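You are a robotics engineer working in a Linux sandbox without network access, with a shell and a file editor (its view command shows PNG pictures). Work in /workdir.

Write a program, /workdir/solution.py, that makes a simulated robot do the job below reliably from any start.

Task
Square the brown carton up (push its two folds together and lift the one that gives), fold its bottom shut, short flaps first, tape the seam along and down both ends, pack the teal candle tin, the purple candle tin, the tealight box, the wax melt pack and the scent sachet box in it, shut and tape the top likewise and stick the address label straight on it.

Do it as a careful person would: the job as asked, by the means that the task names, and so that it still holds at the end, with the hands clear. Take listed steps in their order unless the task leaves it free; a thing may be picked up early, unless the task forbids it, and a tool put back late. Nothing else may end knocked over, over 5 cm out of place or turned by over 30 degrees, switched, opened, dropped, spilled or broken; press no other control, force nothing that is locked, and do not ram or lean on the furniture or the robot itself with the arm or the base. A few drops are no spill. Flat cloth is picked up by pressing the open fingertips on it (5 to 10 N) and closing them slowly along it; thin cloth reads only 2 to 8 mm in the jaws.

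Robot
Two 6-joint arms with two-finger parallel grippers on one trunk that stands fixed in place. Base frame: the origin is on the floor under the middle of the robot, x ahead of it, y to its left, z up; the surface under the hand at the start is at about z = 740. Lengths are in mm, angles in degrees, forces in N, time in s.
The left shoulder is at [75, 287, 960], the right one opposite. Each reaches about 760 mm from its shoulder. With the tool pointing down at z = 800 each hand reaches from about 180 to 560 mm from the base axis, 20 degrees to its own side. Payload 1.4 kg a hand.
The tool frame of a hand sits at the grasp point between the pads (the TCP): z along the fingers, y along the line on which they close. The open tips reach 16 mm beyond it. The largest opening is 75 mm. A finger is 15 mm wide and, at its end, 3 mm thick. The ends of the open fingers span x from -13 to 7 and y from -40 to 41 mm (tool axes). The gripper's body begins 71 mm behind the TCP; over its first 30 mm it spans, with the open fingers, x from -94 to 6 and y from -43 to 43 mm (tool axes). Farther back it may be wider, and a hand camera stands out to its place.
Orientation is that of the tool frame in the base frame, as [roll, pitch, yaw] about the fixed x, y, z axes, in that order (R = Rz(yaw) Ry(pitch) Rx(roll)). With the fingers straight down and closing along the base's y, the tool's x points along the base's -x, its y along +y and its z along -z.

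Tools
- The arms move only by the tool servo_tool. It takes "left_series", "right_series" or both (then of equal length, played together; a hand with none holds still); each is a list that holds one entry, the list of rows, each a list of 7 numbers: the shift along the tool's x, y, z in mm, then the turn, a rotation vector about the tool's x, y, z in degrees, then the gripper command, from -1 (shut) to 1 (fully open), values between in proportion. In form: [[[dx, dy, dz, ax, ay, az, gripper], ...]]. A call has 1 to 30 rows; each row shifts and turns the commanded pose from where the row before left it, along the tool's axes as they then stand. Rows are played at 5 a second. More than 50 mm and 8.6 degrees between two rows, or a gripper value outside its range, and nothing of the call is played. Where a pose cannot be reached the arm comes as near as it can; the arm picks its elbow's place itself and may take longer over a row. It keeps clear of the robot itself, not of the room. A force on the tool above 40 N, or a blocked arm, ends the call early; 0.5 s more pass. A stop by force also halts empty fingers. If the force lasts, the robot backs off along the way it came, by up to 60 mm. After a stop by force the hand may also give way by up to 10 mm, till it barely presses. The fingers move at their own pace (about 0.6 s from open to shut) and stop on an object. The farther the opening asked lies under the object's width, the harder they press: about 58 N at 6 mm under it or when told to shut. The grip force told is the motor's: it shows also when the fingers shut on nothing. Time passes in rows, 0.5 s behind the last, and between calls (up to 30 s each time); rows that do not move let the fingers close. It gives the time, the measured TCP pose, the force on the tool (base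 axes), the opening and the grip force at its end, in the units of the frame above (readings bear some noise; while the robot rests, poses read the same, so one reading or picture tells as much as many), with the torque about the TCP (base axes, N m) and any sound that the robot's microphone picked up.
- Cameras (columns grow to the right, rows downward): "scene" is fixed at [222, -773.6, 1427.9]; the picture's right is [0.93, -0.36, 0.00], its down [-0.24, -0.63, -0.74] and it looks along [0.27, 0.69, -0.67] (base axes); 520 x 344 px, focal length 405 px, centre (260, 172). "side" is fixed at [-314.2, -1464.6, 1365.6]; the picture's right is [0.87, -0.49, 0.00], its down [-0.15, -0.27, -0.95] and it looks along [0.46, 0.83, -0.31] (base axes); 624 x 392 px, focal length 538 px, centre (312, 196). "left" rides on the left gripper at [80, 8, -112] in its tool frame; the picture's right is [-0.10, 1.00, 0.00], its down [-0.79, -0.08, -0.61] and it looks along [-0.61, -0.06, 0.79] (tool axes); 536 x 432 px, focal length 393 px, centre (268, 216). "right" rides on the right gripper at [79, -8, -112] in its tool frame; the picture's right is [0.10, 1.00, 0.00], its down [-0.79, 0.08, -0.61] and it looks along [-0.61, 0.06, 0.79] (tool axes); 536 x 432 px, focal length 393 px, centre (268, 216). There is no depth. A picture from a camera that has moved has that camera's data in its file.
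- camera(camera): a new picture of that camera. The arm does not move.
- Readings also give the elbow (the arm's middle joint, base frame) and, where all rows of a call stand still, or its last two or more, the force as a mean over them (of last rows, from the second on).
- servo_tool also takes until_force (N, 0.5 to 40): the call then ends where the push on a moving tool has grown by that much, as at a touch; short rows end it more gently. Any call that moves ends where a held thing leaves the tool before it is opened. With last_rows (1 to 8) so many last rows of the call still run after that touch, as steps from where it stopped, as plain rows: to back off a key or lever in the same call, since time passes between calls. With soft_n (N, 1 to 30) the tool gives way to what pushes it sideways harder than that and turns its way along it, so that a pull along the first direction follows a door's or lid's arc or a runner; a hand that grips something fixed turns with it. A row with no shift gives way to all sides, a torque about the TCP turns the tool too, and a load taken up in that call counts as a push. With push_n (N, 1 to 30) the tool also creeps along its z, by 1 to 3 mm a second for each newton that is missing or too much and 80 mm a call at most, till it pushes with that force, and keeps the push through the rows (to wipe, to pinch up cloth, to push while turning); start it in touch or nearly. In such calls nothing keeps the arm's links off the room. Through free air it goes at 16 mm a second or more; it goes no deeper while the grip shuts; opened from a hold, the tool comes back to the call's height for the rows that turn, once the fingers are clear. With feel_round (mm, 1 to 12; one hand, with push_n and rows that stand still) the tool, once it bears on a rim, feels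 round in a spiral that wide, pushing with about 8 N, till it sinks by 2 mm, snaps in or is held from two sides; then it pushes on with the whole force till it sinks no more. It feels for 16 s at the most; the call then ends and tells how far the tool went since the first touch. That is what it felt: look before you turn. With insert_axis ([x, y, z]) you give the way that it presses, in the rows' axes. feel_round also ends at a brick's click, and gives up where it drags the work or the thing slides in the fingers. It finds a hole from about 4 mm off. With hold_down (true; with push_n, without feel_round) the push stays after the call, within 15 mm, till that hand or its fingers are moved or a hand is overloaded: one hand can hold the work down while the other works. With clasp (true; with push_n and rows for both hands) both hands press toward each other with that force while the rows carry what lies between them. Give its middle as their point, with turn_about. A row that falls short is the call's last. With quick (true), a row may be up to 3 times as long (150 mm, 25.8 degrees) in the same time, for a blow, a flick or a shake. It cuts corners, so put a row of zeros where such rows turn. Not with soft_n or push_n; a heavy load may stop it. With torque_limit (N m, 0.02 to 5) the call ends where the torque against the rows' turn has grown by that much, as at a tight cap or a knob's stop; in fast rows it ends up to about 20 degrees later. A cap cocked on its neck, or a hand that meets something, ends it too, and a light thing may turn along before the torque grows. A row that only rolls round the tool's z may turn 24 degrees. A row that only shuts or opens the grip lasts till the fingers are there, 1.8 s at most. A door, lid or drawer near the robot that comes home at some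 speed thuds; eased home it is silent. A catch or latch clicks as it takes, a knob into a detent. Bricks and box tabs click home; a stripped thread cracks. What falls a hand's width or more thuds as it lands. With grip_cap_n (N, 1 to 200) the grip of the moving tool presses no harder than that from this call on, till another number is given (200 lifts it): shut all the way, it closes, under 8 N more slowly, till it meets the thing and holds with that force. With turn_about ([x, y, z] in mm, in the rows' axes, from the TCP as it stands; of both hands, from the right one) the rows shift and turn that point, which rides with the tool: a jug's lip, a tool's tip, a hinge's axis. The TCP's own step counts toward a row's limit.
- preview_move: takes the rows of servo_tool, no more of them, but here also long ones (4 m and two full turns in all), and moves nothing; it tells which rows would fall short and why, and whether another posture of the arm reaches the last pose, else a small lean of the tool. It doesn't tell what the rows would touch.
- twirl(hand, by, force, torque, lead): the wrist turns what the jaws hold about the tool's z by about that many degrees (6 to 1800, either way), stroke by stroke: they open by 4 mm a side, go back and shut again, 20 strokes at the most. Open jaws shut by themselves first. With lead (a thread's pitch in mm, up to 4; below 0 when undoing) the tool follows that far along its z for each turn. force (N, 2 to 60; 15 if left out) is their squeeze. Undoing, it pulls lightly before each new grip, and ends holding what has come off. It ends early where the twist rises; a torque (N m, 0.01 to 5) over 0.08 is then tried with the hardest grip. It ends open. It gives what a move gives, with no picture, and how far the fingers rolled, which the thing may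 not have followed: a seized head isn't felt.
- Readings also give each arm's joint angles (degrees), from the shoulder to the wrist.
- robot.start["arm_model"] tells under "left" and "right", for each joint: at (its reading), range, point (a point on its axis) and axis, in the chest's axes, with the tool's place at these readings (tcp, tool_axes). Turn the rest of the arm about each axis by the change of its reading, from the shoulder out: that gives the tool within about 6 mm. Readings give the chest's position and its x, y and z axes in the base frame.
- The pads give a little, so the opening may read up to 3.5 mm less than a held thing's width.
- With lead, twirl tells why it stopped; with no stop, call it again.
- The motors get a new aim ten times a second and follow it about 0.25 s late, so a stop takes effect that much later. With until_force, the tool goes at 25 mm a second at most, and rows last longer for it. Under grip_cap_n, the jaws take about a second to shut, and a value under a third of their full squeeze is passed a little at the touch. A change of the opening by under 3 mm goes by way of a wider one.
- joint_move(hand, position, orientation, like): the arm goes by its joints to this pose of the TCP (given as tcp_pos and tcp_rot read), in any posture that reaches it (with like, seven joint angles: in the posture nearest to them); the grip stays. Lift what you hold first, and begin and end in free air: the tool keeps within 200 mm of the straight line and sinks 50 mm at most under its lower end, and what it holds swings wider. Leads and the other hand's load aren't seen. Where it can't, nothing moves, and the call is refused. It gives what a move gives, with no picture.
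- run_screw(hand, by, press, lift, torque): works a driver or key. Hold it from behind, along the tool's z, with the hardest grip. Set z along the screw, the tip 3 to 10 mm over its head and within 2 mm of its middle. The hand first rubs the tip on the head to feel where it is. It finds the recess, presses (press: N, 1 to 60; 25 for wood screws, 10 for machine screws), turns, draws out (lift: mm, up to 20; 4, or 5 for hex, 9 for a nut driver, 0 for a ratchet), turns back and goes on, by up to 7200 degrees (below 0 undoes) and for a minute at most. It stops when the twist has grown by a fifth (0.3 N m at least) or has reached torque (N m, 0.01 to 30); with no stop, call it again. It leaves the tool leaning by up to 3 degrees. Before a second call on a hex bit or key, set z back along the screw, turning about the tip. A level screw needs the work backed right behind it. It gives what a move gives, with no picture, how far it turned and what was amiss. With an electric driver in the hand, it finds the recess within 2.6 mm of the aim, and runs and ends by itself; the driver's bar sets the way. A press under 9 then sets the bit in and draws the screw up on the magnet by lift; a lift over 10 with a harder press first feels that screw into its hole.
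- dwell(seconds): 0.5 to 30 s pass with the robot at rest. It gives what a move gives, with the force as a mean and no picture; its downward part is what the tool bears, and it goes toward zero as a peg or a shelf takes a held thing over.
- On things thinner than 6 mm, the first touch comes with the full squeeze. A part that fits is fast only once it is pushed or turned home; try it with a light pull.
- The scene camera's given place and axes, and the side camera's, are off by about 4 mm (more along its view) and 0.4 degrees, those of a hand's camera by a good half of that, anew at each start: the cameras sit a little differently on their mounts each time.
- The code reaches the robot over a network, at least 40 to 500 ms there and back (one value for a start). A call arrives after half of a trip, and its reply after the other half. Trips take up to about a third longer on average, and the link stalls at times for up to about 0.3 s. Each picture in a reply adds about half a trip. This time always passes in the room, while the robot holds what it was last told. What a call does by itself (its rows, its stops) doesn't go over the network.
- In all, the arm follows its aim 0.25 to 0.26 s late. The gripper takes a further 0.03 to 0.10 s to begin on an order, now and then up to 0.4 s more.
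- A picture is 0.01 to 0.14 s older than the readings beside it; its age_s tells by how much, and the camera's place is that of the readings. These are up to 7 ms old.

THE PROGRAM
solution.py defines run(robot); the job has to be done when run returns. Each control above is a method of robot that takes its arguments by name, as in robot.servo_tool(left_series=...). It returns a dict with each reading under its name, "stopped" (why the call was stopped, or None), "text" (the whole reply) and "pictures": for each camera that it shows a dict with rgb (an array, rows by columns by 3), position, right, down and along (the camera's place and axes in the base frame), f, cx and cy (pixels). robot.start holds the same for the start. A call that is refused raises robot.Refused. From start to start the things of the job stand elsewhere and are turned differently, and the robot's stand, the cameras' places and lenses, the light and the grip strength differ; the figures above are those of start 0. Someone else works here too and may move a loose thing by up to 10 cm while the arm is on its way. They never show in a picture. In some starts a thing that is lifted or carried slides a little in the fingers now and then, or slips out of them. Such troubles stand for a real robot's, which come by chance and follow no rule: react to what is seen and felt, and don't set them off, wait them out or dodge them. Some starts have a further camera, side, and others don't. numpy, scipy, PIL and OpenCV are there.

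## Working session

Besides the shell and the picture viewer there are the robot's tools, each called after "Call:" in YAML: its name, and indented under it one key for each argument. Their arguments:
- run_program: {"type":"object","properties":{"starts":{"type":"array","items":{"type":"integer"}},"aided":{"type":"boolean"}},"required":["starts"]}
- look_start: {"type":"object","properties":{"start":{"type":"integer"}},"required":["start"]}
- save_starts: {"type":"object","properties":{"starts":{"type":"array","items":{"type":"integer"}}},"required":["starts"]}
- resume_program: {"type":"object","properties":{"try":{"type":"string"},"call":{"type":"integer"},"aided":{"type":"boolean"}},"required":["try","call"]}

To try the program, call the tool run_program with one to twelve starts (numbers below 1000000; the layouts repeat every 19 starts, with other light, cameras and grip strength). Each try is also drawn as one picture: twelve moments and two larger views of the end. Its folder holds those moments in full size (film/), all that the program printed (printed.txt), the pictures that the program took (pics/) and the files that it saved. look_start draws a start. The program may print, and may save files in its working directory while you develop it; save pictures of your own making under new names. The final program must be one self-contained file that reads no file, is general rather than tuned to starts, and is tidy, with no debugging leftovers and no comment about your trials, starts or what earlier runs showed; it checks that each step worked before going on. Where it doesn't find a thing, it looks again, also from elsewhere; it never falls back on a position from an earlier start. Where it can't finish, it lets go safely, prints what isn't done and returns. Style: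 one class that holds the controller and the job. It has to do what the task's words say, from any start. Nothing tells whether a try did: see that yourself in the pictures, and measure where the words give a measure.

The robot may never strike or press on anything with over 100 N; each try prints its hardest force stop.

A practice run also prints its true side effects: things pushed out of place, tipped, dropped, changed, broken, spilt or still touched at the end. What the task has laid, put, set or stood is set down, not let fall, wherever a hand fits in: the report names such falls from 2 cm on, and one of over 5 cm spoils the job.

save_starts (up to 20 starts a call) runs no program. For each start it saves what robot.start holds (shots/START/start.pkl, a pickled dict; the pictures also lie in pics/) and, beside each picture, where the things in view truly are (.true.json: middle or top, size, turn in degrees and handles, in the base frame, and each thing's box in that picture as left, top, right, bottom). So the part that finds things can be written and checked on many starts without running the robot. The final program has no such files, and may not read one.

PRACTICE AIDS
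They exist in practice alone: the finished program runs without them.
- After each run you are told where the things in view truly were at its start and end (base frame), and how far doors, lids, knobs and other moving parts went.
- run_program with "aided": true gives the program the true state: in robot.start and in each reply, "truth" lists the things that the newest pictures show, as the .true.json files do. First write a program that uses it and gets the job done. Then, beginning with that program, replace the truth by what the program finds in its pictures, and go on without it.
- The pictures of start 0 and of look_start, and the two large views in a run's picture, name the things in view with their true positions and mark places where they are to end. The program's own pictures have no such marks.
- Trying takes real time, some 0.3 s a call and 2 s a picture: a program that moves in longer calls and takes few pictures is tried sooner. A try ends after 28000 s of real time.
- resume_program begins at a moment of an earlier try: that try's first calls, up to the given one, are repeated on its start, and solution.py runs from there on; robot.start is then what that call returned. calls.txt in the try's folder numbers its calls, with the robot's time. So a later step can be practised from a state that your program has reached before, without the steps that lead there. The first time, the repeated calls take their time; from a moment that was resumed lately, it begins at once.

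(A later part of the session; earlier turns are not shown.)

```bash
cd /workdir; cat src/a_head.py; cat aid.py
```

```text
"""Squares a flat carton, shuts and tapes its bottom, packs it, shuts and tapes its top and labels it.

Lengths are in mm, angles in degrees and forces in N, in the robot's base frame.
A pose is a pair (position, rotation matrix).
"""
from types import SimpleNamespace

import cv2
import numpy as np
from scipy import ndimage
from scipy.optimize import least_squares, minimize
from scipy.spatial.transform import Rotation

HANDS = ('left', 'right')
SIDE = {'left': 1, 'right': -1}
OTHER = {'left': 'right', 'right': 'left'}
TABLE = 740.0
UP = np.array([0.0, 0.0, 1.0])

# The arms
JOINT_LOW = np.array([-148, -88, 14, -88, 2, -118.0])
JOINT_HIGH = np.array([173, 118, 160, 88, 178, 118.0])
STIFFNESS = np.array([340, 370, 350, 17, 13, 10.0])      # N m / rad
LEVER = np.array([7, 7, 6, 4, 3, 2.0])                   # about how far a degree moves the hand
ARM_GAP = 12.0                                           # the arms let each other come no nearer
BODY = [((35, 0, 835), (125, 435, 25)), ((-50, 0, 1300), (30, 30, 450)),     # boxes: centre and half size
        ((60, 300, 900), (45, 45, 50)), ((60, -300, 900), (45, 45, 50))]
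ARM_SPREAD = [0.4, 0.8, 1.0, 2, 2, 3, 0.6, 0.6, 1.5, 2, 2, 2]     # how far joints and tool are apt to be off
SCENE_SPREAD = [0.4, 0.4, 0.4, 4, 4, 8]
FLANGE = np.array([[0, 0, 1.0], [0, 1, 0], [-1, 0, 0]])
DOWN = np.diag([-1.0, 1, -1])
TIP = 16.0                                               # fingertips beyond the TCP
OPEN = 75.0
CAMERA = np.array([80.0, 0, -112])                       # a hand's camera, in tool axes
SIGHT = np.array([-0.47, 0, 0.88])                       # and the line of sight that is freest of the fingers

# Balls that fill a hand, in tool axes: x, y, z, radius. A finger's y counts from its pad.
FINGER = np.array([[-3, 1, 11, 5], [-5, 2, 0, 6], [-6, 3, -14, 7], [-21, 2, -14, 6],
                   [-6, 6, -30, 9], [-27, 5, -30, 9], [-45, 4, -37, 6], [-7, 12, -53, 13],
                   [-33, 12, -53, 13], [-60, 11, -55, 11], [-85, 10, -60, 10.0]])
PALM = np.array([[x, y, -80, 12] for x in (-83, -57, -31, -6) for y in (-33, 0, 33)]
                + [[-44, 0, z, 30] for z in (-110, -140, -170)]
                + [[x, 0, -123, 7] for x in (10, 35, 60)] + [[92, 0, -120, 19.0]])
BEHIND = 42                                              # the last balls of a hull, behind the fingers' ends

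# How the left and the right hand may stand when their fingertips push: yaw, pitch and roll
STANCES = [(-110, -20, 90), (-25, 10, 60), (-60, -15, 50), (-90, 0, 110), (-25, 10, 60), (-50, 15, 60)]

# The carton: half its length and width between the creases, a wall's height and a flap's length
HALF_LONG, HALF_WIDE, WALL, FLAP, CARD = 106.8, 76.7, 101.0, 76.0, 3.0
FLAT_LONG = 362.0

# The tape gun, in its own axes (x from handle to nose, z off its side plate)
ROLLER = np.array([141.5, -50.5, 0.0])
GUN_GRIP = np.array([-42.0, -17, 0])
GUN_CENTRE = np.array([15.0, -5, 0])
GUN_HEIGHT = 29.0                                        # of its axes, when it lies on the table
GUN_WEIGHT = 3.5
GUN_BALLS = np.array([[37, 10, 0, 58], [100, -22, 0, 36], [138, -45, 12, 19], [138, -45, -12, 19]]
                     + [[x, -17, 0, 19.0] for x in (-45, -75, -105, -137)])
# The way of its roller: along the seam, over the creases, the gun's lean, its push along the seam and its press down
TAPING = [(120, -55, 0, 0, 0), (120, -55, 0, -5, 0), (120, -20, 0, -5, -1), (120, 0, 0, -5, -1), (117, 10, 3, -4, 2),
          (107, 14, 6, -2, 5), (50, 14, 10, -2, 5), (0, 14, 20, -2, 5), (-60, 14, 45, -2, 5), (-107, 14, 65, -2, 4),
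          (-117, 10, 70, 1, 3), (-120, 0, 70, 3, 2), (-120, -20, 70, 4, 2), (-120, -60, 70, 4, 2)]

# Hue, saturation and brightness, where the table is grey with a brightness of 1
COLOURS = {'teal': ((160, 190), (0.28, 1), (0.15, 9)), 'purple': ((260, 325), (0.17, 1), (0.12, 9)),
           'yellow': ((35, 56), (0.42, 1), (0.25, 9)), 'pink': ((-18, 15), (0.14, 0.5), (0.45, 9)),
           'green': ((95, 152), (0.12, 0.6), (0.3, 9)), 'red': ((-10, 14), (0.52, 1), (0.2, 9)),
           'brown': ((21, 37), (0.26, 1), (0.2, 9)), 'tape': ((18, 35), (0.56, 1), (0.2, 9)),
           'white': ((0, 360), (0, 0.2), (1.2, 9)), 'black': ((0, 360), (0, 0.35), (0, 0.62))}


class Failed(Exception):
    """A step could not be done."""


class Slipped(Exception):
    """What a hand should hold is not in it."""


def turn(axis, angle):
    """Rotation matrices about the x (0), y (1) or z (2) axis."""
    angle = np.radians(np.asarray(angle, float))
    i, j = (axis + 1) % 3, (axis + 2) % 3
    matrix = np.zeros(angle.shape + (3, 3))
    matrix[..., axis, axis] = 1
    matrix[..., i, i] = matrix[..., j, j] = np.cos(angle)
    matrix[..., j, i] = np.sin(angle)
    matrix[..., i, j] = -np.sin(angle)
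    return matrix


def rx(angle):
    return turn(0, angle)


def ry(angle):
    return turn(1, angle)


def rz(angle):
    return turn(2, angle)


def vec(*values):
    return np.array(values, float)


def sin(angle):
    return np.sin(np.radians(angle))


def cos(angle):
    return np.cos(np.radians(angle))


def wrap(angle, period=360.0):
    return (angle + period / 2) % period - period / 2


def capped(vector, length):
    return vector * length / max(length, np.linalg.norm(vector))


def points(x, y, z):
    return np.stack(np.broadcast_arrays(x, y, z), -1).astype(float)


def within(place, x, y, z):
    """Points on or over the table, given in the axes of a place: x, y and yaw."""
    return points(place[0] + x * cos(place[2]) - y * sin(place[2]),
                  place[1] + x * sin(place[2]) + y * cos(place[2]), TABLE + z)


def area(xs, ys, z):
    """The x, y and z of points that fill a rectangle."""
    x, y = np.meshgrid(*[np.linspace(*ends, int(np.ptp(ends) / 30) + 2) for ends in (xs, ys)])
    return np.array([x.ravel(), y.ravel(), np.full(x.size, z)])


def heading(vector):
    return np.degrees(np.arctan2(vector[..., 1], vector[..., 0]))


def tool(yaw, pitch=0.0, roll=0.0):
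    """The tool pointing down; pitch leans the fingers toward the heading yaw, roll to its left."""
    return rz(yaw) @ ry(-np.asarray(pitch, float)) @ rx(roll) @ DOWN


def at_tip(point, rot):
    """The pose that has its fingertips at this point."""
    return point - TIP * rot[..., 2], rot


def shifted(pose, offset):
    return pose[0] + offset, pose[1]


def spelled(make, numbers):
    """For each hand, the list of poses that a maker of paths gives for these numbers."""
    return {hand: list(zip(pos[0], np.broadcast_to(rot[0], pos[0].shape + (3,))))
            for hand, (pos, rot) in make(*numbers[:, None, None]).items()}


def blend(start, end, share):
    step = Rotation.from_matrix(start[1].T @ end[1]).as_rotvec()
    return start[0] + (end[0] - start[0]) * share, start[1] @ Rotation.from_rotvec(step * share).as_matrix()


def apart(first, second):
    """The distance and the angle between two poses."""
    return (np.linalg.norm(first[0] - second[0]),
            np.degrees(Rotation.from_matrix(first[1].T @ second[1]).magnitude()))


def forward(hand, joints):
    """The tool's pose, and the places of shoulder, elbow, the two wrist joints and the wrist's motor."""
    joints = np.asarray(joints, float)
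    side = SIDE[hand]
    rot = rz(-side * joints[..., 0])
    shoulder = vec(60, 300 * side, 960) + rot @ vec(20, 0, 0)
    rot = rot @ ry(joints[..., 1])
    elbow = shoulder + rot @ vec(0, 0, 264)
    rot = rot @ ry(joints[..., 2] - 90)
    wrist = elbow + rot @ vec(245, 0, 60)
    rot = rot @ ry(joints[..., 3])
    knuckle = wrist + rot @ vec(74, 0, 0)
    motor = knuckle + rot @ vec(0, 0, 60)
    rot = rot @ rz(side * (joints[..., 4] - 90)) @ rx(-side * joints[..., 5])
    return (knuckle + rot @ vec(166.3, 0, -44), rot @ FLANGE), (shoulder, elbow, wrist, knuckle, motor)


def inverse(hand, pose):
    """The joint angles of a pose or of many; nan where the arm is too short."""
    pos, rot = pose
    side = SIDE[hand]
    knuckle = pos - 166.3 * rot[..., 2] - 44 * rot[..., 0] - vec(60, 300 * side, 960)
    swing = heading(knuckle)
    rest = rz(-swing) @ rot @ FLANGE.T
    yaw = np.degrees(np.arcsin(np.clip(rest[..., 1, 0], -1, 1)))
    pitch = wrap(np.degrees(np.arctan2(-rest[..., 2, 0], rest[..., 0, 0])) - 90) + 90
    rest = np.swapaxes(ry(pitch) @ rz(yaw), -1, -2) @ rest
    roll = np.degrees(np.arctan2(rest[..., 2, 1], rest[..., 1, 1]))
    out = np.hypot(knuckle[..., 0], knuckle[..., 1]) - 20 - 74 * cos(pitch)
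    rise = knuckle[..., 2] + 74 * sin(pitch)
    forearm = np.hypot(245, 60)
    with np.errstate(invalid='ignore'):
        bend = np.arccos((out ** 2 + rise ** 2 - 264 ** 2 - forearm ** 2) / (2 * 264 * forearm))
    lift = np.degrees(np.arctan2(out, rise) - np.arctan2(forearm * np.sin(bend), 264 + forearm * np.cos(bend)))
    elbow = np.degrees(bend + np.arctan2(60, 245))
    return np.stack([-side * swing, lift, elbow, pitch - lift - elbow + 90, 90 + side * yaw, -side * roll], -1)


def slack(joints):
    """How far the nearest joint is from its end; a nearly stretched elbow counts by the reach that is left."""
    reach = 250 * (1 - cos((joints[..., 2] - JOINT_LOW[2]) / 2)) - 2
    return np.nan_to_num(np.minimum(np.minimum(joints - JOINT_LOW, JOINT_HIGH - joints).min(-1), reach), nan=-99.0)


def levers(hand, joints, point):
    """How far a point that rides with the tool moves with each joint, in m / rad."""
    (pos, rot), _ = forward(hand, joints + np.degrees(1e-4) * np.eye(7, 6))
    moved = pos + rot @ (rot[6].T @ (point - pos[6]))
    return (moved[:6] - point) / 0.1


def loaded(hand, pose, *loads):
    """The aim at which the soft arm rests at this pose while it exerts the (point, force) loads."""
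    joints = inverse(hand, pose)
    if slack(joints) < -20:
        return pose
    torque = sum(levers(hand, joints, point) @ force for point, force in loads)
    return forward(hand, np.clip(joints + np.degrees(torque / STIFFNESS), JOINT_LOW + 1, JOINT_HIGH - 1))[0]


def tip_of(pose):
    return pose[0] + TIP * pose[1][..., 2]


def pushing(hand, pose, force):
    """The aim for pushing with the fingertips."""
    return loaded(hand, pose, (tip_of(pose), force))


def hull(hand, joints, width=0.0, held=None):
    """Centres and radii of the balls that fill an arm, its hand and what that holds."""
    (pos, rot), (shoulder, elbow, wrist, knuckle, motor) = forward(hand, joints)
    finger = FINGER + vec(0, width / 2, 0, 0)
    fingers = np.stack([finger, finger * vec(1, -1, 1, 1)], 1).reshape(-1, 4)
    balls = np.vstack(([] if held is None else [held]) + [fingers, PALM])
    centres = pos[..., None, :] + balls[:, :3] @ np.swapaxes(rot, -1, -2)
    links = [motor, (knuckle + wrist) / 2] + [wrist + (elbow - wrist) * k / 5 for k in range(6)]
    links += [(elbow + shoulder) / 2]
    return (np.float32(np.concatenate([centres, np.stack(links, -2)], -2)),
            np.float32(np.concatenate([balls[:, 3], [34, 36] + [38] * 7])))


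def block(centre, rot, half):
    """A box that the hands keep clear of; centre and rot may differ from moment to moment."""
    return np.float32(centre)[..., None, :], np.float32(rot), np.float32(half)


def clearance(centres, radii, blocks):
    """The least distance between balls and boxes."""
    least = np.full(centres.shape[:-2], 999.0)
    for centre, rot, half in blocks:
        x, y, z = np.moveaxis(np.abs((centres - centre) @ rot) - half, -1, 0)
        distance = np.sqrt(np.maximum(x, 0) ** 2 + np.maximum(y, 0) ** 2 + np.maximum(z, 0) ** 2)
        distance += np.minimum(np.maximum(np.maximum(x, y), z), 0)
        least = np.minimum(least, (distance - radii).min(-1))
    return least


def spacing(first, second):
    """The least distance between two hulls."""
    (a, ra), (b, rb) = first, second
    square = (a ** 2).sum(-1)[..., None] + (b ** 2).sum(-1)[..., None, :] - 2 * a @ np.swapaxes(b, -1, -2)
    return (np.sqrt(np.maximum(square, 0)) - ra[:, None] - rb).min((-1, -2))


def standing_blocks(place, top, short=0.0, long=0.0):
    """The walls of a standing carton and its upper flaps, which are folded in by these angles."""
    blocks = []
    for side, out, half, angle, drop in ((0, HALF_LONG, HALF_WIDE, short, 4), (90, HALF_WIDE, HALF_LONG, long, 0)):
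        for outward, folded in zip(rz([place[2] + side + 180, place[2] + side]),
                                   angle if isinstance(angle, tuple) else (angle, angle)):
            foot = within(place, 0, 0, 0) + out * outward[:, 0]
            height = top - drop
            flap = outward @ ry(-np.asarray(folded))
            blocks += [block(foot + UP * height / 2, outward, (2, half, height / 2)),
                       block(foot + UP * height + flap[..., 2] * FLAP / 2, flap, (2, half, FLAP / 2))]
    return blocks
"development wrapper: truth, logging, saved state"
import sys,os,builtins,pickle,traceback,time
sys.path.insert(0,'/workdir')
from packer import *
import packer,dev
from dev import f0,f1,ypr
np.set_printoptions(precision=1,suppress=True,linewidth=170)
print=dev.print
def draw(v,sets,colour=(0,255,0)):
    im=v.rgb[:,:,::-1].copy(); im[v.clear==0]//=2
    for parts in sets:
        for part in parts:
            if ((part-v.camera[0])@v.camera[1])[:,2].min()>10: cv2.polylines(im,[cv2.convexHull(np.int32(np.round(project(v,part)*16)))],True,colour,1,cv2.LINE_AA,4)
    return im[::-1,::-1].copy() if v.name in HANDS else im
class Aid(Packer):
    def __init__(s,robot):
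        s.T={}; s.calls=0; s.views=[]; s.last=[]
        class R:
            start=robot.start; Refused=robot.Refused
            def __getattr__(_,k):
                def f(**kw):
                    r=getattr(robot,k)(**kw); s.calls+=1; s.keep(r)
                    if k=='camera': s.pic=r['pictures'][kw['camera']]
                    if r.get('stopped'): print('  STOP',s.calls,r['stopped'])
                    for kk,v in r.items():
                        if 'out of reach' in kk: print('  !!',s.calls,kk[:5],v)
                        if 'heard' in kk and 'rip' not in v: print('  sound',s.calls,v)
                    return r
                return f
        super().__init__(R()); s.keep(robot.start)
    def keep(s,r):
        if r.get('truth'):
            s.last=r['truth']
            for t in r['truth']:
                n=t['name']
                if n=='candle tin':
                    d=[(np.linalg.norm(np.subtract(s.T[k]['centre'],t['centre']))+abs(wrap(s.T[k]['yaw']-t['yaw']))*.2 if k in s.T else 45,k) for k in('tin0','tin1')]; n=min(d)[1]
                s.T[n]=t
    def cam(s,c):
        try: return s.robot.camera(camera=c)
        except s.robot.Refused: pass
    def look(s,c):
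        v=super().look(c); v.rgb=s.pic['rgb']; v.call=s.calls; s.views.append(v); return v
    def dump(s,tag):
        "pickles the views taken since the last dump"
        for v in s.views: v.patches={}
        pickle.dump((s.views,s.fields()),open(f'{tag}.views','wb')); s.views=[]
    def fields(s): return {k:v for k,v in s.__dict__.items() if k not in('robot','views','pic')}
    def save(s,tag):
        pickle.dump(s.fields(),open(f'{tag}.state','wb')); print('#####',tag,'call',s.calls,'t',s.state['time_s'])
    def load(s,path): s.__dict__.update(pickle.load(open('/workdir/runs/'+path+'.state','rb')))
    def tr(s):
        o=[]
        W={t['name'].split()[2]:t for t in s.last if t['name'].endswith(' wall')}
        if VERB[0] and W and not any(t['name']=='brown carton' for t in s.last):
            n,t=list(W.items())[0]; o.append(f"{n}{f0(t['centre'])}a{np.degrees(np.arcsin(abs(t['axis'][2]))):.0f}")
        for t in s.last:
            n=t['name']
            if n=='brown carton': o.append(f"C{f0(t['centre'])}y{t['yaw']:.0f}t{t['tilt']}")
            elif n=='red tape gun' and t['centre'][2]>775: o.append(f"G{f0(t['centre'])}t{t['tilt']}")
            elif 'moves' in t and 'carton' in n and abs(t['now'])>3: o.append(''.join(w[0] for w in n.replace('back','k').split()[2:])+f"={t['now']:.0f}")
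        return ' '.join(sorted(o))
    def log(s,tag,*a):
        print(s.calls,tag,*a,*[h[0].upper()+f0(s.tip(h))+f0(s.force(h)) for h in HANDS if abs(s.tip(h)[1])<540 or s.tip(h)[0]>130],s.tr())
def main(f):
    def run(robot):
        try: f(robot)
        except Exception: print(traceback.format_exc(limit=-2)); builtins.print('EXC')
    return run
def why(p,hand,path,solid,touched=(),width=0,other=None):
    q=inverse(hand,(np.array([x[0] for x in path]),np.array([x[1] for x in path]))); c,r=p.hull(hand,q,width)
    o=[f'{hand} slack {slack(q).min():.0f}@{slack(q).argmin()} q{q[slack(q).argmin()].round()}']
    names={id(b):n for n,B in p.blocks.items() for b in B}
    for nm,B,k0 in (('solid',solid,0),('touched',touched,len(r)-BEHIND)):
        if not len(B) or np.isnan(q).any(): continue
        D=np.array([[clearance(c[:,k:k+1],r[k:k+1],[b]) for k in range(k0,len(r))] for b in B]); i=np.unravel_index(D.argmin(),D.shape)
        o.append(f'{nm} {D.min():.0f} {names.get(id(B[i[0]]),i[0])} ball {i[1]+k0-len(r)} moment {i[2]}')
    q2=p.joints(OTHER[hand])[None] if other is None else inverse(OTHER[hand],(np.array([x[0] for x in other]),np.array([x[1] for x in other])))
    g=spacing((c,r),p.hull(OTHER[hand],q2,None if other is None else width)); o.append(f'gap {g.min():.0f}@{g.argmin()}')
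    return '; '.join(o)
def _plan(s,make,ranges,solid,touched=(),width=None,*a,**k):
    t=time.process_time(); x,mark=Packer.plan(s,make,ranges,solid,touched,width,*a,**k); who=make.__qualname__.split('.')[1]
    if who not in('peek','carrying') or mark<0.6: print(s.calls,'plan',who,f'{mark:.2f}',x.round(),f'{time.process_time()-t:.1f}s')
    if mark<0.4:
        paths=spelled(make,x)
        for h in paths: print('    why',why(s,h,paths[h],solid,touched,width,paths.get(OTHER[h])))
    return x,mark
Aid.plan=_plan
def _spot(s,name,views):
    b=s.places.get(name); ok=Packer.spot(s,name,views); c,parts=s.shapes[name]
    if ok:
        pl=s.places[name]; a,sh=match(views,c,placed(parts,pl))
        print(s.calls,'spot',name,f0(pl),'moved',None if b is None else f0(pl-b),f'{a:.2f} {sh:.2f}','err',s.err(name))
    else: print(s.calls,'spot',name,'FAILED')
    for v in views:
        if hasattr(v,'rgb'): cv2.imwrite(f'v{v.call:03d}_{v.name}.jpg',draw(v,[placed(parts,s.places[name])] if name in s.places else []))
    return ok
Aid.spot=_spot
def _err(s,name):
    pl=s.places[name]
    if 'tin' in name: T=[t for k,t in s.T.items() if k.startswith('tin')]; t=min(T,key=lambda t:np.linalg.norm(t['centre'][:2]-pl[:2])) if T else None
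    else: t=s.T.get({CARTON:'brown carton',GUN:'red tape gun',LABEL:'address label'}.get(name,name))
    if t is None: return None
    c=vec(*t['centre']); y=t['yaw']+90*(name==LABEL)
    if name==CARTON:
        if s.shapes[name][1][0][:,2].max()<20:
            if t not in s.last: return '?'
            c=c+rz(y)@vec(78.5,-2,0)
        else:
            W={t['name'].split()[2]:t for t in s.last if t['name'].endswith(' wall')}
            if 'left' in W and 'right' in W: a,b=(vec(*W[k]['centre']) for k in('left','right')); c=(a+b)/2; y=heading(b-a)
            elif 'back' in W and t in s.last: c=(c+W['back']['centre'])/2
            else: return '?'
    return f0([*(pl[:2]-c[:2]),0 if 'tin' in name else wrap(pl[2]-y,180)])
Aid.err=_err
def resume(robot,path):
    r=robot.dwell(seconds=0.5); robot.start.update(r); p=Aid(robot); st=p.state; p.load(path); p.state=st; p.calls+=1; p.aim={h:true_pose(h,p.command[h],p.error[h]) for h in HANDS} if 'aim' not in pickle.load(open('/workdir/runs/'+path+'.state','rb')) else p.aim; return p
VERB=[0]
def _play(s,paths,*a,**k):
    if VERB[0]==2 and len(paths)==2 and len(paths['left'])>3:
        for goals in zip(*paths.values()):
            r=_play(s,{h:[g] for h,g in zip(paths,goals)},*a,**k)
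        return r
    r=Packer.play(s,paths,*a,**k)
    if VERB[0]: print('   ',s.calls,*[h[0].upper()+f0(s.tip(h))+'lag'+f1(s.lag(h))+f0(s.force(h)) for h in paths],s.tr())
    return r
Aid.play=_play
```

```bash
cd /workdir; cat src/b_motion.py
```

```text
def gun_rotation(trail, lean):
    """The gun nose down, its nose leaning by this much toward the heading that it leaves the tape at."""
    return rz(trail) @ rx(90) @ rz(np.asarray(lean, float) - 90)


class Packer:
    """The controller and the job."""

    def __init__(self, robot):
        self.robot = robot
        self.state = robot.start
        self.error = {'left': np.zeros(12), 'right': np.zeros(12), 'scene': np.zeros(6)}
        self.command = {hand: self.reading(hand) for hand in HANDS}
        self.aim = dict(self.command)
        self.sag = {hand: np.zeros(3) for hand in HANDS}
        self.weight = dict.fromkeys(HANDS)
        self.grip = {hand: OPEN if self.width(hand) > OPEN - 5 else 0.0 for hand in HANDS}
        self.held = dict.fromkeys(HANDS)
        self.holding = set()
        self.empty = dict.fromkeys(HANDS, 5.0)
        self.grey = {}
        self.places = {}
        self.shapes = dict(SHAPES)
        self.random = np.random.default_rng(1)
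        self.blocks = {'table': [block((500, 0, TABLE - 50), np.eye(3), (700, 1200, 50))],
                       'robot': [block(centre, np.eye(3), half) for centre, half in BODY]}

    # Readings

    def reading(self, hand):
        rot = Rotation.from_euler('xyz', self.state[hand + '_tcp_rot'], degrees=True).as_matrix()
        return vec(*self.state[hand + '_tcp_pos']), rot

    def pose(self, hand):
        return true_pose(hand, self.reading(hand), self.error[hand])

    def lag(self, hand):
        return tip_of(self.aim[hand]) - self.tip(hand)

    def tip(self, hand):
        return tip_of(self.pose(hand))

    def width(self, hand):
        return self.state[hand + '_grip_width']

    def joints(self, hand):
        return inverse(hand, self.pose(hand))

    def slack(self, hand, joints):
        """How far the nearest joint is from its end, or the hand's camera from its own upper arm."""
        (pos, rot), (shoulder, elbow, *_) = forward(hand, np.nan_to_num(joints))
        gaps = [np.linalg.norm(pos + rot @ CAMERA - shoulder - share * (elbow - shoulder), axis=-1)
                for share in (0, 0.25, 0.5)]
        return np.minimum(slack(joints - self.error[hand][:6]), (np.min(gaps, 0) - 70) / 3)

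    def force(self, hand):
        return vec(*self.state.get(hand + '_mean force', self.state[hand + '_wrist_force']))

    def effort(self, hand):
        """The push of the fingertips, told from how far they stay behind their aim."""
        lever = levers(hand, self.joints(hand), self.tip(hand))
        give = 1000 * lever.T @ (lever / STIFFNESS[:, None])
        return np.linalg.solve(give, self.lag(hand))

    # Motion

    def order(self, hand, aim):
        """What to tell a soft arm so that it comes to rest at its aim."""
        if self.weight[hand] is not None:
            aim = loaded(hand, aim, (aim[0] + aim[1] @ self.weight[hand], GUN_WEIGHT * UP))
        return read_pose(hand, (aim[0] + self.sag[hand], aim[1]), self.error[hand])

    def play(self, paths, step=40.0, rest=0, **options):
        """Moves the hands together through their lists of aims. Returns why they stopped short, or None."""
        dense = {hand: [self.command[hand]] for hand in paths}
        for goals in zip(*paths.values()):
            goals = [self.order(hand, goal) for hand, goal in zip(paths, goals)]
            gaps = np.array([apart(dense[hand][-1], goal) for hand, goal in zip(paths, goals)])
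            count = max(1, int(np.ceil((gaps / (step, min(8.0, step / 3))).max())))
            for hand, goal in zip(paths, goals):
                start = dense[hand][-1]
                dense[hand] += [blend(start, goal, (k + 1) / count) for k in range(count)]
        self.aim.update({hand: path[-1] for hand, path in paths.items()})
        rows = {}
        for hand, poses in dense.items():
            poses += poses[-1:] * rest
            rows[hand] = [[*(a[1].T @ (b[0] - a[0])).tolist(),
                           *Rotation.from_matrix(a[1].T @ b[1]).as_rotvec(degrees=True).tolist(),
                           float(2 * self.grip[hand] / OPEN - 1)] for a, b in zip(poses, poses[1:])]
        count = len(next(iter(rows.values())))
        for first in range(0, count, 30):
            self.state = self.robot.servo_tool(
                **{hand + '_series': [rows[hand][first:first + 30]] for hand in rows}, **options)
            self.command.update({hand: dense[hand][min(first + 30, count)] for hand in paths})
            short = [hand for hand in paths if any(key.startswith(hand + ' hand out') for key in self.state)]
            for hand in HANDS if self.state['stopped'] else short:
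                self.command[hand] = self.reading(hand)
            if self.state['stopped'] or short:
                self.aim.update({hand: self.pose(hand) for hand in (HANDS if self.state['stopped'] else paths)})
            if any(self.held[hand] is not None and self.width(hand) < self.empty[hand] for hand in HANDS):
                raise Slipped
            if self.state['stopped'] or short:
                return self.state['stopped'] or 'out of reach'
        return None

    def move(self, hand, *poses, **options):
        return self.play({hand: poses}, **options)

    def shift(self, hand, offset, **options):
        return self.move(hand, shifted(self.aim[hand], offset), **options)

    def follow(self, paths, limit, tries=3):
        """Leads fingertips along poses against what resists them, with up to this force. Returns their lag."""
        for goals in zip(*paths.values()):
            for _ in range(tries):
                self.play({hand: [pushing(hand, goal, capped(self.effort(hand), limit))]
                           for hand, goal in zip(paths, goals)}, step=10)
                lag = max(np.linalg.norm(tip_of(goal) - self.tip(hand)) for hand, goal in zip(paths, goals))
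                if lag < 5:
                    break
        return lag

    def feel(self, steps, count, give):
        """Moves hands by their steps until their fingertips stay behind by give. Returns where they met something."""
        lags = {hand: [] for hand in steps}
        met = {}
        for _ in range(count):
            moving = [hand for hand in steps if hand not in met]
            stopped = self.play({hand: [shifted(self.aim[hand], steps[hand])] for hand in moving})
            for hand in moving:
                way = steps[hand] / np.linalg.norm(steps[hand])
                lags[hand].append(self.lag(hand) @ way)
                behind = lags[hand][-1] - min(lags[hand])
                if stopped or behind > give:
                    met[hand] = self.tip(hand) - 0.45 * behind * way
                    self.sag[hand] += np.clip(min(lags[hand]), -3, 3) * way
                elif behind < 1.5:
                    self.sag[hand] += 0.7 * (self.lag(hand) - lags[hand][-1] * way)
            if len(met) == len(steps):
                return met
        return None

    def wait(self, seconds):
        self.state = self.robot.dwell(seconds=seconds)

    def set_grip(self, hand, width, **options):
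        self.grip[hand] = width
        self.move(hand, self.aim[hand], **options)

    def obstacles(self, *ignored):
        return [item for name, items in self.blocks.items() if name not in ignored for item in items]

    def hull(self, hand, joints=None, width=None):
        return hull(hand, self.joints(hand) if joints is None else joints,
                    self.grip[hand] if width is None else width, self.held[hand])

    def room(self, hand, joints, width=None):
        """For each posture, how far the arm stays from things, from the other arm and from its joints' ends."""
        joints = np.nan_to_num(joints, nan=-999.0)
        balls = self.hull(hand, joints, width)
        return np.minimum.reduce([clearance(*balls, self.obstacles()), 4 * self.slack(hand, joints),
                                  spacing(balls, self.hull(OTHER[hand])) - ARM_GAP])

    def route(self, hand, start, goal):
        """Joint postures that lead from start to goal clear of everything."""
        def line(first, second):
            count = int(np.abs((second - first) * LEVER).sum() / 15) + 2
            return first + (second - first) * np.linspace(0, 1, count)[:, None]

        def free(first, second):
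            path = line(first, second)
            needed = np.minimum.reduce([np.full(len(path), wanted)] + [
                have - 2 + 0.15 * np.abs((path - end) * LEVER).sum(-1) for end, have in ends])
            return (self.room(hand, path) >= needed).all()

        ends = [(end, self.room(hand, end)) for end in (start, goal)]
        for wanted in (30.0, 15.0, 6.0):
            if free(start, goal):
                return line(start, goal)
            trees = [[[start]], [[goal]]]
            for attempt in range(250):
                grown, other = trees[attempt % 2], trees[1 - attempt % 2]
                branch = grown[self.random.integers(len(grown))]
                pos, rot = forward(hand, branch[-1])[0]
                node = inverse(hand, (pos + self.random.normal((0, 0, 50), 50), rot))
                if slack(node) < 3 or attempt % 3 == 2:
                    node = branch[-1] + self.random.normal(0, (15, 12, 12, 25, 25, 30))
                if not free(branch[-1], node):
                    continue
                grown.append(branch + [node])
                for twig in sorted(other, key=lambda twig: np.abs((twig[-1] - node) * LEVER).sum())[:2]:
                    if free(node, twig[-1]):
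                        nodes = (branch + [node] + twig[::-1])[::1 if attempt % 2 == 0 else -1]
                        path = []
                        while len(nodes) > 1:
                            far = next(k for k in range(len(nodes) - 1, 0, -1)
                                       if k == 1 or free(nodes[0], nodes[k]))
                            path.append(line(nodes[0], nodes[far]))
                            nodes = nodes[far:]
                        return np.vstack(path)
        raise Failed(f'the {hand} hand finds no free way')

    def travel(self, hand, goal, step=40.0):
        """Takes a hand through free air to a pose."""
        target = inverse(hand, goal)
        if self.slack(hand, target) < 0:
            raise Failed(f'the {hand} hand cannot reach where it has to go')
        for _ in range(3):
            start = inverse(hand, self.aim[hand])
            path = self.route(hand, start if slack(start) > 0 else self.joints(hand), target)
            poses = [self.aim[hand]]
            dense = list(zip(*forward(hand, path)[0]))
            for pose, following in zip(dense, dense[1:]):
                distance, angle = apart(poses[-1], following)
                if distance > step or angle > min(8.0, step / 3):
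                    poses.append(pose)
            if not self.move(hand, *poses[1:], goal, step=step):
                self.sag[hand] = capped(self.sag[hand] + self.lag(hand), 10)
                return
        raise Failed(f'the {hand} hand was stopped on its way')

    def rate(self, paths, solid, touched, width):
        """Marks for alternative paths, given for each hand as poses [alternative, moment].

        A mark of 1 means room enough; below 0 something is in the way. There are marks for the joints' ends,
        for the blocks and for the other arm. The fingers' ends may meet the touched blocks.
        """
        joints = {hand: inverse(hand, path) for hand, path in paths.items()}
        marks = [self.slack(hand, angles).min(-1) / 12 for hand, angles in joints.items()]
        able = np.min(marks, 0) > -1.5
        hulls = [self.hull(hand, angles[able], width) for hand, angles in joints.items()]
        rooms = [np.minimum(clearance(centres, radii, solid) / 15,
                            clearance(centres[..., -BEHIND:, :], radii[-BEHIND:], touched) / 10)
                 for centres, radii in hulls]
        hulls += [self.hull(hand) for hand in self.holding if hand not in paths]
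        for room in rooms + [(spacing(hulls[0], other) - ARM_GAP) / 15 for other in hulls[1:]]:
            marks.append(np.full(len(able), -5.0))
            marks[-1][able] = room.min(-1)
        return np.minimum(marks, 1)

    def plan(self, make, ranges, solid, touched=(), width=None):
        """Searches for the numbers with which make gives the paths that have the most room.

        Each range is (lowest, liked, highest). Returns the numbers and their lowest mark.
        """
        low, liked, high = np.array(ranges, float).T
        numbers = np.vstack([liked, self.random.triangular(low, liked, high, (400, len(low)))])
        elite, scores = np.zeros((0, len(low))), np.zeros((0, 2))
        for attempt in range(14):
            marks = self.rate(make(*numbers.T[..., None]), solid, touched, width)
            cost = (((numbers - liked) / (high - low)) ** 2).sum(-1)
            scores = np.vstack([scores, np.stack([marks.min(0) + 0.3 * marks.sum(0) - cost, marks.min(0)], -1)])
            order = np.argsort(-scores[:, 0])[:24]
            elite, scores = np.vstack([elite, numbers])[order], scores[order]
            if attempt >= 3 and scores[0, 1] > 0.9:
                break
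            first, second, third = elite[self.random.integers(len(elite), size=(3, 90))]
            numbers = first + 0.5 * (second - third) + self.random.normal(0, 0.02, first.shape) * (high - low)
            numbers = np.clip(numbers, low, high)
        return elite[0], scores[0, 1]

    def gather(self, poses, width=0.0):
        """Takes one hand or both through free air to their poses."""
        for hand in poses:
            self.grip[hand] = width
        for hand in set(HANDS) - set(poses) - self.holding:
            if spacing(self.hull(hand), self.hull(OTHER[hand], inverse(OTHER[hand], poses[OTHER[hand]]))) < 60:
                self.park(hand)
        for hand in sorted(poses, key=lambda hand: -self.room(hand, inverse(hand, poses[hand]))):
            self.travel(hand, poses[hand])

    def settle(self, hand, goal, **options):
        """Moves a hand to a pose in free air and makes up for what it stays short of it."""
        self.move(hand, goal, **options)
        for _ in range(2):
            if np.linalg.norm(self.lag(hand)) > 1.5:
                self.sag[hand] = capped(self.sag[hand] + self.lag(hand), 12)
                self.move(hand, goal)
```

```bash
cd /workdir; cat src/c_survey.py src/d_goods.py
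```

```text
    # Sight

    def look(self, camera):
        """A new view of a camera: its picture in hue, saturation and brightness, and what the robot hides in it."""
        picture = self.robot.camera(camera=camera)['pictures'][camera]
        view = SimpleNamespace(
            name=camera, focus=picture['f'], centre=vec(picture['cx'], picture['cy']) - 0.5, patches={},
            stated=(vec(*picture['position']), np.array([picture[key] for key in ('right', 'down', 'along')]).T),
            tool=self.reading(camera) if camera in HANDS else None)
        view.camera = true_camera(view, self.error[camera])
        rgb = cv2.GaussianBlur(np.float32(picture['rgb']), (0, 0), 0.7)
        height, width = rgb.shape[:2]
        spots = cast(view, np.stack(np.meshgrid(np.arange(0, width, 4), np.arange(0, height, 4)), -1), TABLE)
        coarse = rgb[::4, ::4]
        table = ((np.abs(spots - (480, -130, TABLE)) < (220, 520, 1)).all(-1) & (np.abs(coarse.max(-1) - 160) < 75)
                 & (coarse.min(-1) > 0.75 * coarse.max(-1)))
        greys = self.grey.setdefault(camera, [])
        if table.mean() > 0.1 or not greys:
            greys.append(np.median(coarse[table], 0) if table.any() else vec(150, 150, 150))
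        view.hsv = cv2.cvtColor(np.float32(rgb / np.median(greys, 0)), cv2.COLOR_RGB2HSV)
        hidden, near = np.zeros((2, height, width), np.uint8)
        for hand in HANDS:
            centres, radii = hull(hand, self.joints(hand), self.width(hand))
            depths = ((centres - view.camera[0]) @ view.camera[1])[:, 2]
            for pixel, depth, radius in zip(np.round(project(view, centres)).astype(int), depths, radii):
                if depth > radius + 15:
                    cv2.circle(near, pixel.tolist(), int(view.focus * (radius + 18) / depth), 1, -1)
                    if radius > 25 and hand != camera:
                        cv2.circle(hidden, pixel.tolist(), int(view.focus * (radius + 8) / depth), 1, -1)
        hidden |= cv2.morphologyEx(near & coloured(view, 'black'), cv2.MORPH_OPEN, np.ones((5, 5)))
        view.clear = ndimage.distance_transform_cdt(np.pad(hidden == 0, 1))[1:-1, 1:-1]
        return view

    def calibrate(self, views):
        """Finds the things, and the errors of arms and cameras that make all views agree on their places."""
        sights = []
        for name, (colour, parts) in self.shapes.items():
            found = consensus(views, colour, parts, self.behind)
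            if found:
                self.places[name] = found[0][1]
                sights += [(view, name, rim(view, colour, placed(parts, place), 5)) for view, place in found]
        self.adjust(views, sights)
        sights = []
        for name, place in self.places.items():
            colour, parts = self.shapes[name]
            for view in views:
                agreed, share = match([view], colour, placed(parts, place))
                if agreed > 0.5 and share > 0.2:
                    sights.append((view, name, rim(view, colour, placed(parts, place), 3)))
        self.adjust(views, sights)

    def adjust(self, views, sights):
        """Refines errors and places so that each (view, thing, rim) fits."""
        values = {**self.error, **self.places}
        ends = np.cumsum([len(value) for value in values.values()])
        spans = {name: slice(end - len(values[name]), end) for name, end in zip(values, ends)}
        known = {}

        def residuals(numbers):
            keys = [(k, *numbers[spans[view.name]], *numbers[spans[name]]) for k, (view, name, _) in enumerate(sights)]
            for key, (view, name, pixels) in zip(keys, sights):
                if key not in known:
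                    view.camera = true_camera(view, numbers[spans[view.name]])
                    known[key] = misfit(view, pixels[::len(pixels) // 40 + 1],
                                        placed(self.shapes[name][1], numbers[spans[name]]))
            return np.concatenate([known[key] for key in keys])

        places = np.concatenate(list(self.places.values()))
        spread = np.concatenate([ARM_SPREAD, ARM_SPREAD, SCENE_SPREAD]) / 10
        numbers = refine(residuals, np.concatenate(list(values.values())), np.concatenate([0 * spread, places]),
                         np.concatenate([spread, np.full(len(places), 20)]), 7)
        for name, span in spans.items():
            (self.error if name in self.error else self.places)[name] = numbers[span]
        for view in views:
            view.camera = true_camera(view, self.error[view.name])

    def peek(self, hand, target, distance=380, stance=(0, 15, 0)):
        """Takes a hand to where its camera sees a point, and looks. The stance's yaw counts from the arm's heading."""
        toward = heading(target - vec(60, 300 * SIDE[hand], 0))

        def make(yaw, pitch, roll, away):
            rot = tool(toward + yaw, pitch, roll)
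            return {hand: (target - rot @ CAMERA - away[..., None] * (rot @ SIGHT), rot)}

        ranges = [(value - span, value, value + span) for value, span in zip((*stance, distance), (50, 35, 35, 130))]
        numbers, mark = self.plan(make, ranges, self.obstacles())
        if mark > 0.4:
            self.gather({hand: spelled(make, numbers)[hand][0]}, self.grip[hand])
        return self.look(hand)

    def park(self, hand):
        self.travel(hand, (vec(90, 570 * SIDE[hand], 980), tool(80 * SIDE[hand])))

    def note(self, name, place):
        """Takes note of where a thing lies."""
        self.places[name] = place = np.array(place, float)
        rot = rz(place[2])
        self.blocks[name] = [block(rot @ (part.min(0) + part.max(0)) / 2 + vec(*place[:2], TABLE), rot,
                                   np.ptp(part, axis=0) / 2) for part in BULK.get(name, self.shapes[name][1])]

    def find_poster(self, views):
        """Finds the poster by the bright edge of its foot."""
        x, y, yaw = np.meshgrid(np.arange(540, 880, 7), np.arange(-450, -60, 20), np.arange(-15, 16, 3))
        rots = rz(yaw.reshape(-1, 1))
        feet = np.stack([x.ravel(), y.ravel(), np.full(x.size, TABLE)], -1)
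        lines = feet[:, None] + np.linspace(-210, 210, 22)[:, None] * rots[..., 1]
        best = brightening(views, lines, 9 * rots[..., 0]).argmax()
        foot, board = feet[best], rots[best, 0] @ ry(18)
        self.behind = foot[0] + 50
        self.blocks['poster'] = [block(foot + board @ vec(75, 0, 130), board, (80, 230, 190))]
        self.blocks['decor'] = [block(foot + vec(200, 0, 0), np.eye(3), (80, 1200, 130)),
                                block(foot + vec(260, 0, 0), np.eye(3), (50, 1200, 600))]

    def find_edges(self, views):
        """Finds the table's front and left edges."""
        spots = np.array([self.places[name][:2] for name in GOODS])
        xs, ys = np.arange(120, spots[:, 0].min() - 20, 4), np.arange(spots[:, 1].max() + 25, 700, 4)
        lines = np.stack(np.meshgrid(xs, np.linspace(-650, 300, 60), TABLE, indexing='ij'), -1)[:, :, 0]
        steps = brightening(views, lines, vec(5, 0, 0))
        self.front = xs[steps > 0.6 * steps.max()].max() if steps.max() > 0 else xs[-1]
        lines = np.stack(np.meshgrid(self.front + np.linspace(20, 500, 40), ys, TABLE), -1)[:, :, 0]
        steps = np.abs(brightening(views, lines, vec(0, -5, 0)))
        self.left_edge = ys[steps >= 0.6 * steps.max()].min()

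    def survey(self):
        """Finds all things and calibrates arms and cameras on them."""
        self.blocks['unknown'] = [block((500, 0, TABLE), np.eye(3), (400, 900, 85)),
                                  block((800, -200, TABLE), np.eye(3), (220, 600, 340))]
        for hand in HANDS:
            self.park(hand)
        views = [self.look('scene')]
        self.find_poster(views)
        seen = {name: consensus(views, *shape, self.behind) for name, shape in self.shapes.items()}
        seen = {name: vec(*found[0][1][:2], TABLE) for name, found in seen.items() if found}
        goods = np.median([seen[name] for name in GOODS if name in seen] + [vec(self.behind - 300, 120, TABLE)], 0)
        middle = seen.get(CARTON, vec(self.behind - 320, -260, TABLE))
        right = seen.get(GUN, vec(self.behind - 250, -570, TABLE))
        between = (goods + middle) / 2
        for hand, looks in (('left', ((goods, (0, 10, 0)), (goods, (75, 0, 0)), (goods, (-70, 5, 0)),
                                      (goods, (20, 20, 35)), (between, (-10, 15, -30)), (between, (30, 30, 0)))),
                            ('right', ((right, (0, 15, 0)), (middle, (-70, 0, 0)), (middle, (10, 10, 30)),
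                                       (between, (70, 5, 0)), (goods, (0, 35, 0)), (between, (-20, 15, -30))))):
            views += [self.peek(hand, target, stance=stance) for target, stance in looks]
            self.park(hand)
        self.calibrate(views)
        self.find_poster(views)
        for name in self.shapes:
            if name not in self.places:
                self.seek(name)
        self.find_edges(views)
        del self.blocks['unknown']
        self.places[CARTON][2] = wrap(self.places[CARTON][2] + 90, 180) - 90
        self.places[LABEL][2] = wrap(self.places[LABEL][2], 180)
        for name, place in self.places.items():
            self.note(name, place)

    def spot(self, name, views):
        """Takes note of a thing if the views show it, be it near its last place or elsewhere."""
        colour, parts = self.shapes[name]
        last = self.places.get(name)
        for guess in ([] if last is None else [last]) + [None]:
            if guess is None:
                found = consensus(views, colour, parts, self.behind)
                if not found:
                    return False
                guess = found[0][1]
            place = fit(views, colour, lambda place: placed(parts, place), guess, (18, 8, 4))
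            agreed, share = match(views, colour, placed(parts, place))
            if agreed > 0.62 and share > 0.25:
                if name != GUN and last is not None:
                    place[2] = last[2] + wrap(place[2] - last[2], 180)
                self.note(name, place)
                return True
        return False

    def approach(self, name, make, ranges, solid, touched, width, cameras=('scene',)):
        """Plans paths at a thing, takes the hands to their beginnings and looks whether it is still there.

        solid and touched are functions that give the blocks. Returns the numbers for make.
        """
        for _ in range(5):
            before = self.places[name]
            numbers, mark = self.plan(make, ranges, solid(), touched(), width)
            if mark < -0.6:
                raise Failed(f'there is no room for the hands at the {name}')
            self.gather({hand: path[0] for hand, path in spelled(make, numbers).items()}, width)
            if not self.spot(name, [self.look(camera) for camera in cameras]):
                self.seek(name)
            elif np.abs(self.places[name] - before).max() < 15:
                return numbers
        raise Failed(f'the {name} does not stay in its place')

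    def seek(self, name):
        """Looks for a thing from one lookout after the other, the nearest to its last place first."""
        last = self.places.get(name, vec(450, -570 if name == GUN else 100))[:2]
        for hand, target in sorted(LOOKOUTS, key=lambda lookout: np.linalg.norm(lookout[1] - last)):
            if self.held[hand] is None:
                view = self.peek(hand, vec(*target, TABLE), 450)
                for free in HANDS:
                    if self.held[free] is None:
                        self.park(free)
                if self.spot(name, [view, self.look('scene')]):
                    return
        raise Failed(f'the {name} is not to be found')

    # The goods

    def free_spot(self, hand, name, near):
        """The point nearest to another at which a hand can put a thing down outside the carton's zone, or None."""
        radius = np.linalg.norm(self.shapes[name][1][0][:, :2], axis=1).max()
        spots = points(*np.meshgrid(np.arange(self.front + radius + 15, self.behind, 15),
                                    np.arange(-600, self.left_edge - radius - 15, 15)), TABLE + 15).reshape(-1, 3)
        reach = np.linalg.norm(spots[:, :2] - (60, 300 * SIDE[hand]), axis=1)
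        spots = spots[(reach > 230) & (reach < 500)]
        room = np.minimum(clearance(spots[:, None], radius, self.obstacles(name, 'table')),
                          np.linalg.norm(spots[:, None, :2] - self.zone, axis=-1).min(1) - radius + 15)
        cost = np.linalg.norm(spots[:, :2] - near, axis=1) + 12 * np.maximum(40 - room, 0)
        return spots[cost.argmin()] - 15 * UP if room[cost.argmin()] > 22 else None

    def carrying(self, hand, name, goal, yaw=None):
        """The maker of the paths, and its ranges, for taking a thing to a point and, if given, a yaw."""
        length, width, height = np.ptp(self.shapes[name][1][0], axis=0)
        lifts = vec(70, 0, 90 if yaw is not None else 0, 0)

        def make(first, second, pitch, offset):
            place = self.places[name]
            if length > width + 1:
                first = place[2] + 180 * np.round((first - place[2]) / 180)
            if yaw is not None:
                second = yaw + 180 * np.round((second - yaw) / 180)
            at_goal = np.arange(4) > 1
            headings = np.where(at_goal, second, first)
            middles = np.where(at_goal[:, None], goal, vec(*place[:2], TABLE))
            tips = middles + np.outer(max(height - 26, 7) + lifts, UP) + offset[..., None] * rz(headings)[..., 0]
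            return {hand: at_tip(tips, tool(headings, pitch))}

        towards = [heading(spot[:2] - (60, 300 * SIDE[hand])) for spot in (self.places[name], goal)]
        play = max((length - width) / 2, 0.1)
        return make, [(toward - 150, toward, toward + 150) for toward in towards] + [(-45, 5, 60), (-play, 0, play)]

    def carry(self, hand, name, goal, yaw=None):
        """Takes one of the goods to a point. Returns whether it got there."""
        size = np.ptp(self.shapes[name][1][0], axis=0)
        make, ranges = self.carrying(hand, name, goal, yaw)
        numbers = self.approach(name, make, ranges, lambda: self.obstacles('table', name),
                                lambda: self.blocks['table'], min(size[1] + 24, OPEN), [hand])
        above, grasp, _, put = spelled(make, numbers)[hand]
        self.settle(hand, above)
        if self.shift(hand, grasp[0] - above[0], step=20, until_force=15):
            self.shift(hand, 60 * UP)
            return False
        self.set_grip(hand, 0, rest=4, grip_cap_n=30)
        taken = self.pose(hand)
        corners = placed(self.shapes[name][1], self.places[name])[0]
        corners = (corners[::1 if len(corners) == 8 else 3] - taken[0]) @ taken[1]
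        self.held[hand] = np.column_stack([corners, np.full(len(corners), 3)])
        del self.blocks[name]
        try:
            if abs(self.width(hand) - size[1]) > 7:
                raise Slipped
            self.shift(hand, 70 * UP, step=25)
            self.settle_over(hand, put, 60)
            self.shift(hand, (taken[0][2] - grasp[0][2] + put[0][2] - self.pose(hand)[0][2] - 2) * UP,
                       step=20, until_force=10)
            turned = heading(self.pose(hand)[1][:, 1]) - heading(taken[1][:, 1])
            self.places[name] = vec(*goal[:2], self.places[name][2] + turned)
            arrived = True
        except Slipped:
            self.places[name] = vec(*self.tip(hand)[:2], self.places[name][2])
            arrived = False
        self.held[hand] = None
        self.set_grip(hand, min(size[1] + 12, OPEN))
        self.shift(hand, 70 * UP, step=25)
        self.note(name, self.places[name])
        if not self.spot(name, [self.look(hand)]):
            self.seek(name)
        return arrived

    def settle_over(self, hand, pose, height):
        """Takes a hand through free air to exactly this high over a pose."""
        self.travel(hand, (pose[0] + height * UP, pose[1]), step=30)
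        self.settle(hand, (pose[0] + height * UP, pose[1]))

    def set_aside(self, name, near):
        """Takes one of the goods to a free spot near a point, with the hand that has more room for it."""
        choices = []
        for hand in HANDS:
            goal = self.free_spot(hand, name, near)
            if goal is not None:
                mark = self.plan(*self.carrying(hand, name, goal), self.obstacles('table', name),
                                 self.blocks['table'], OPEN)[1]
                choices.append((min(mark, 0.5) - np.linalg.norm(goal[:2] - near) / 1000, hand, goal))
        if not choices:
            raise Failed(f'there is no free spot for the {name}')
        _, hand, goal = max(choices, key=lambda choice: choice[0])
        self.carry(hand, name, goal)
        self.park(hand)

    def clear_zone(self):
        """Takes the goods out of the zone in which the carton is made up."""
        for _ in range(10):
            gaps = {name: np.linalg.norm(self.zone - self.places[name][:2], axis=1).min()
                    - np.linalg.norm(self.shapes[name][1][0][:, :2], axis=1).max() for name in GOODS}
            name = min(gaps, key=gaps.get)
            if gaps[name] > 5:
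                return
            self.set_aside(name, self.places[name][:2])
        raise Failed('the table could not be cleared for the carton')
```

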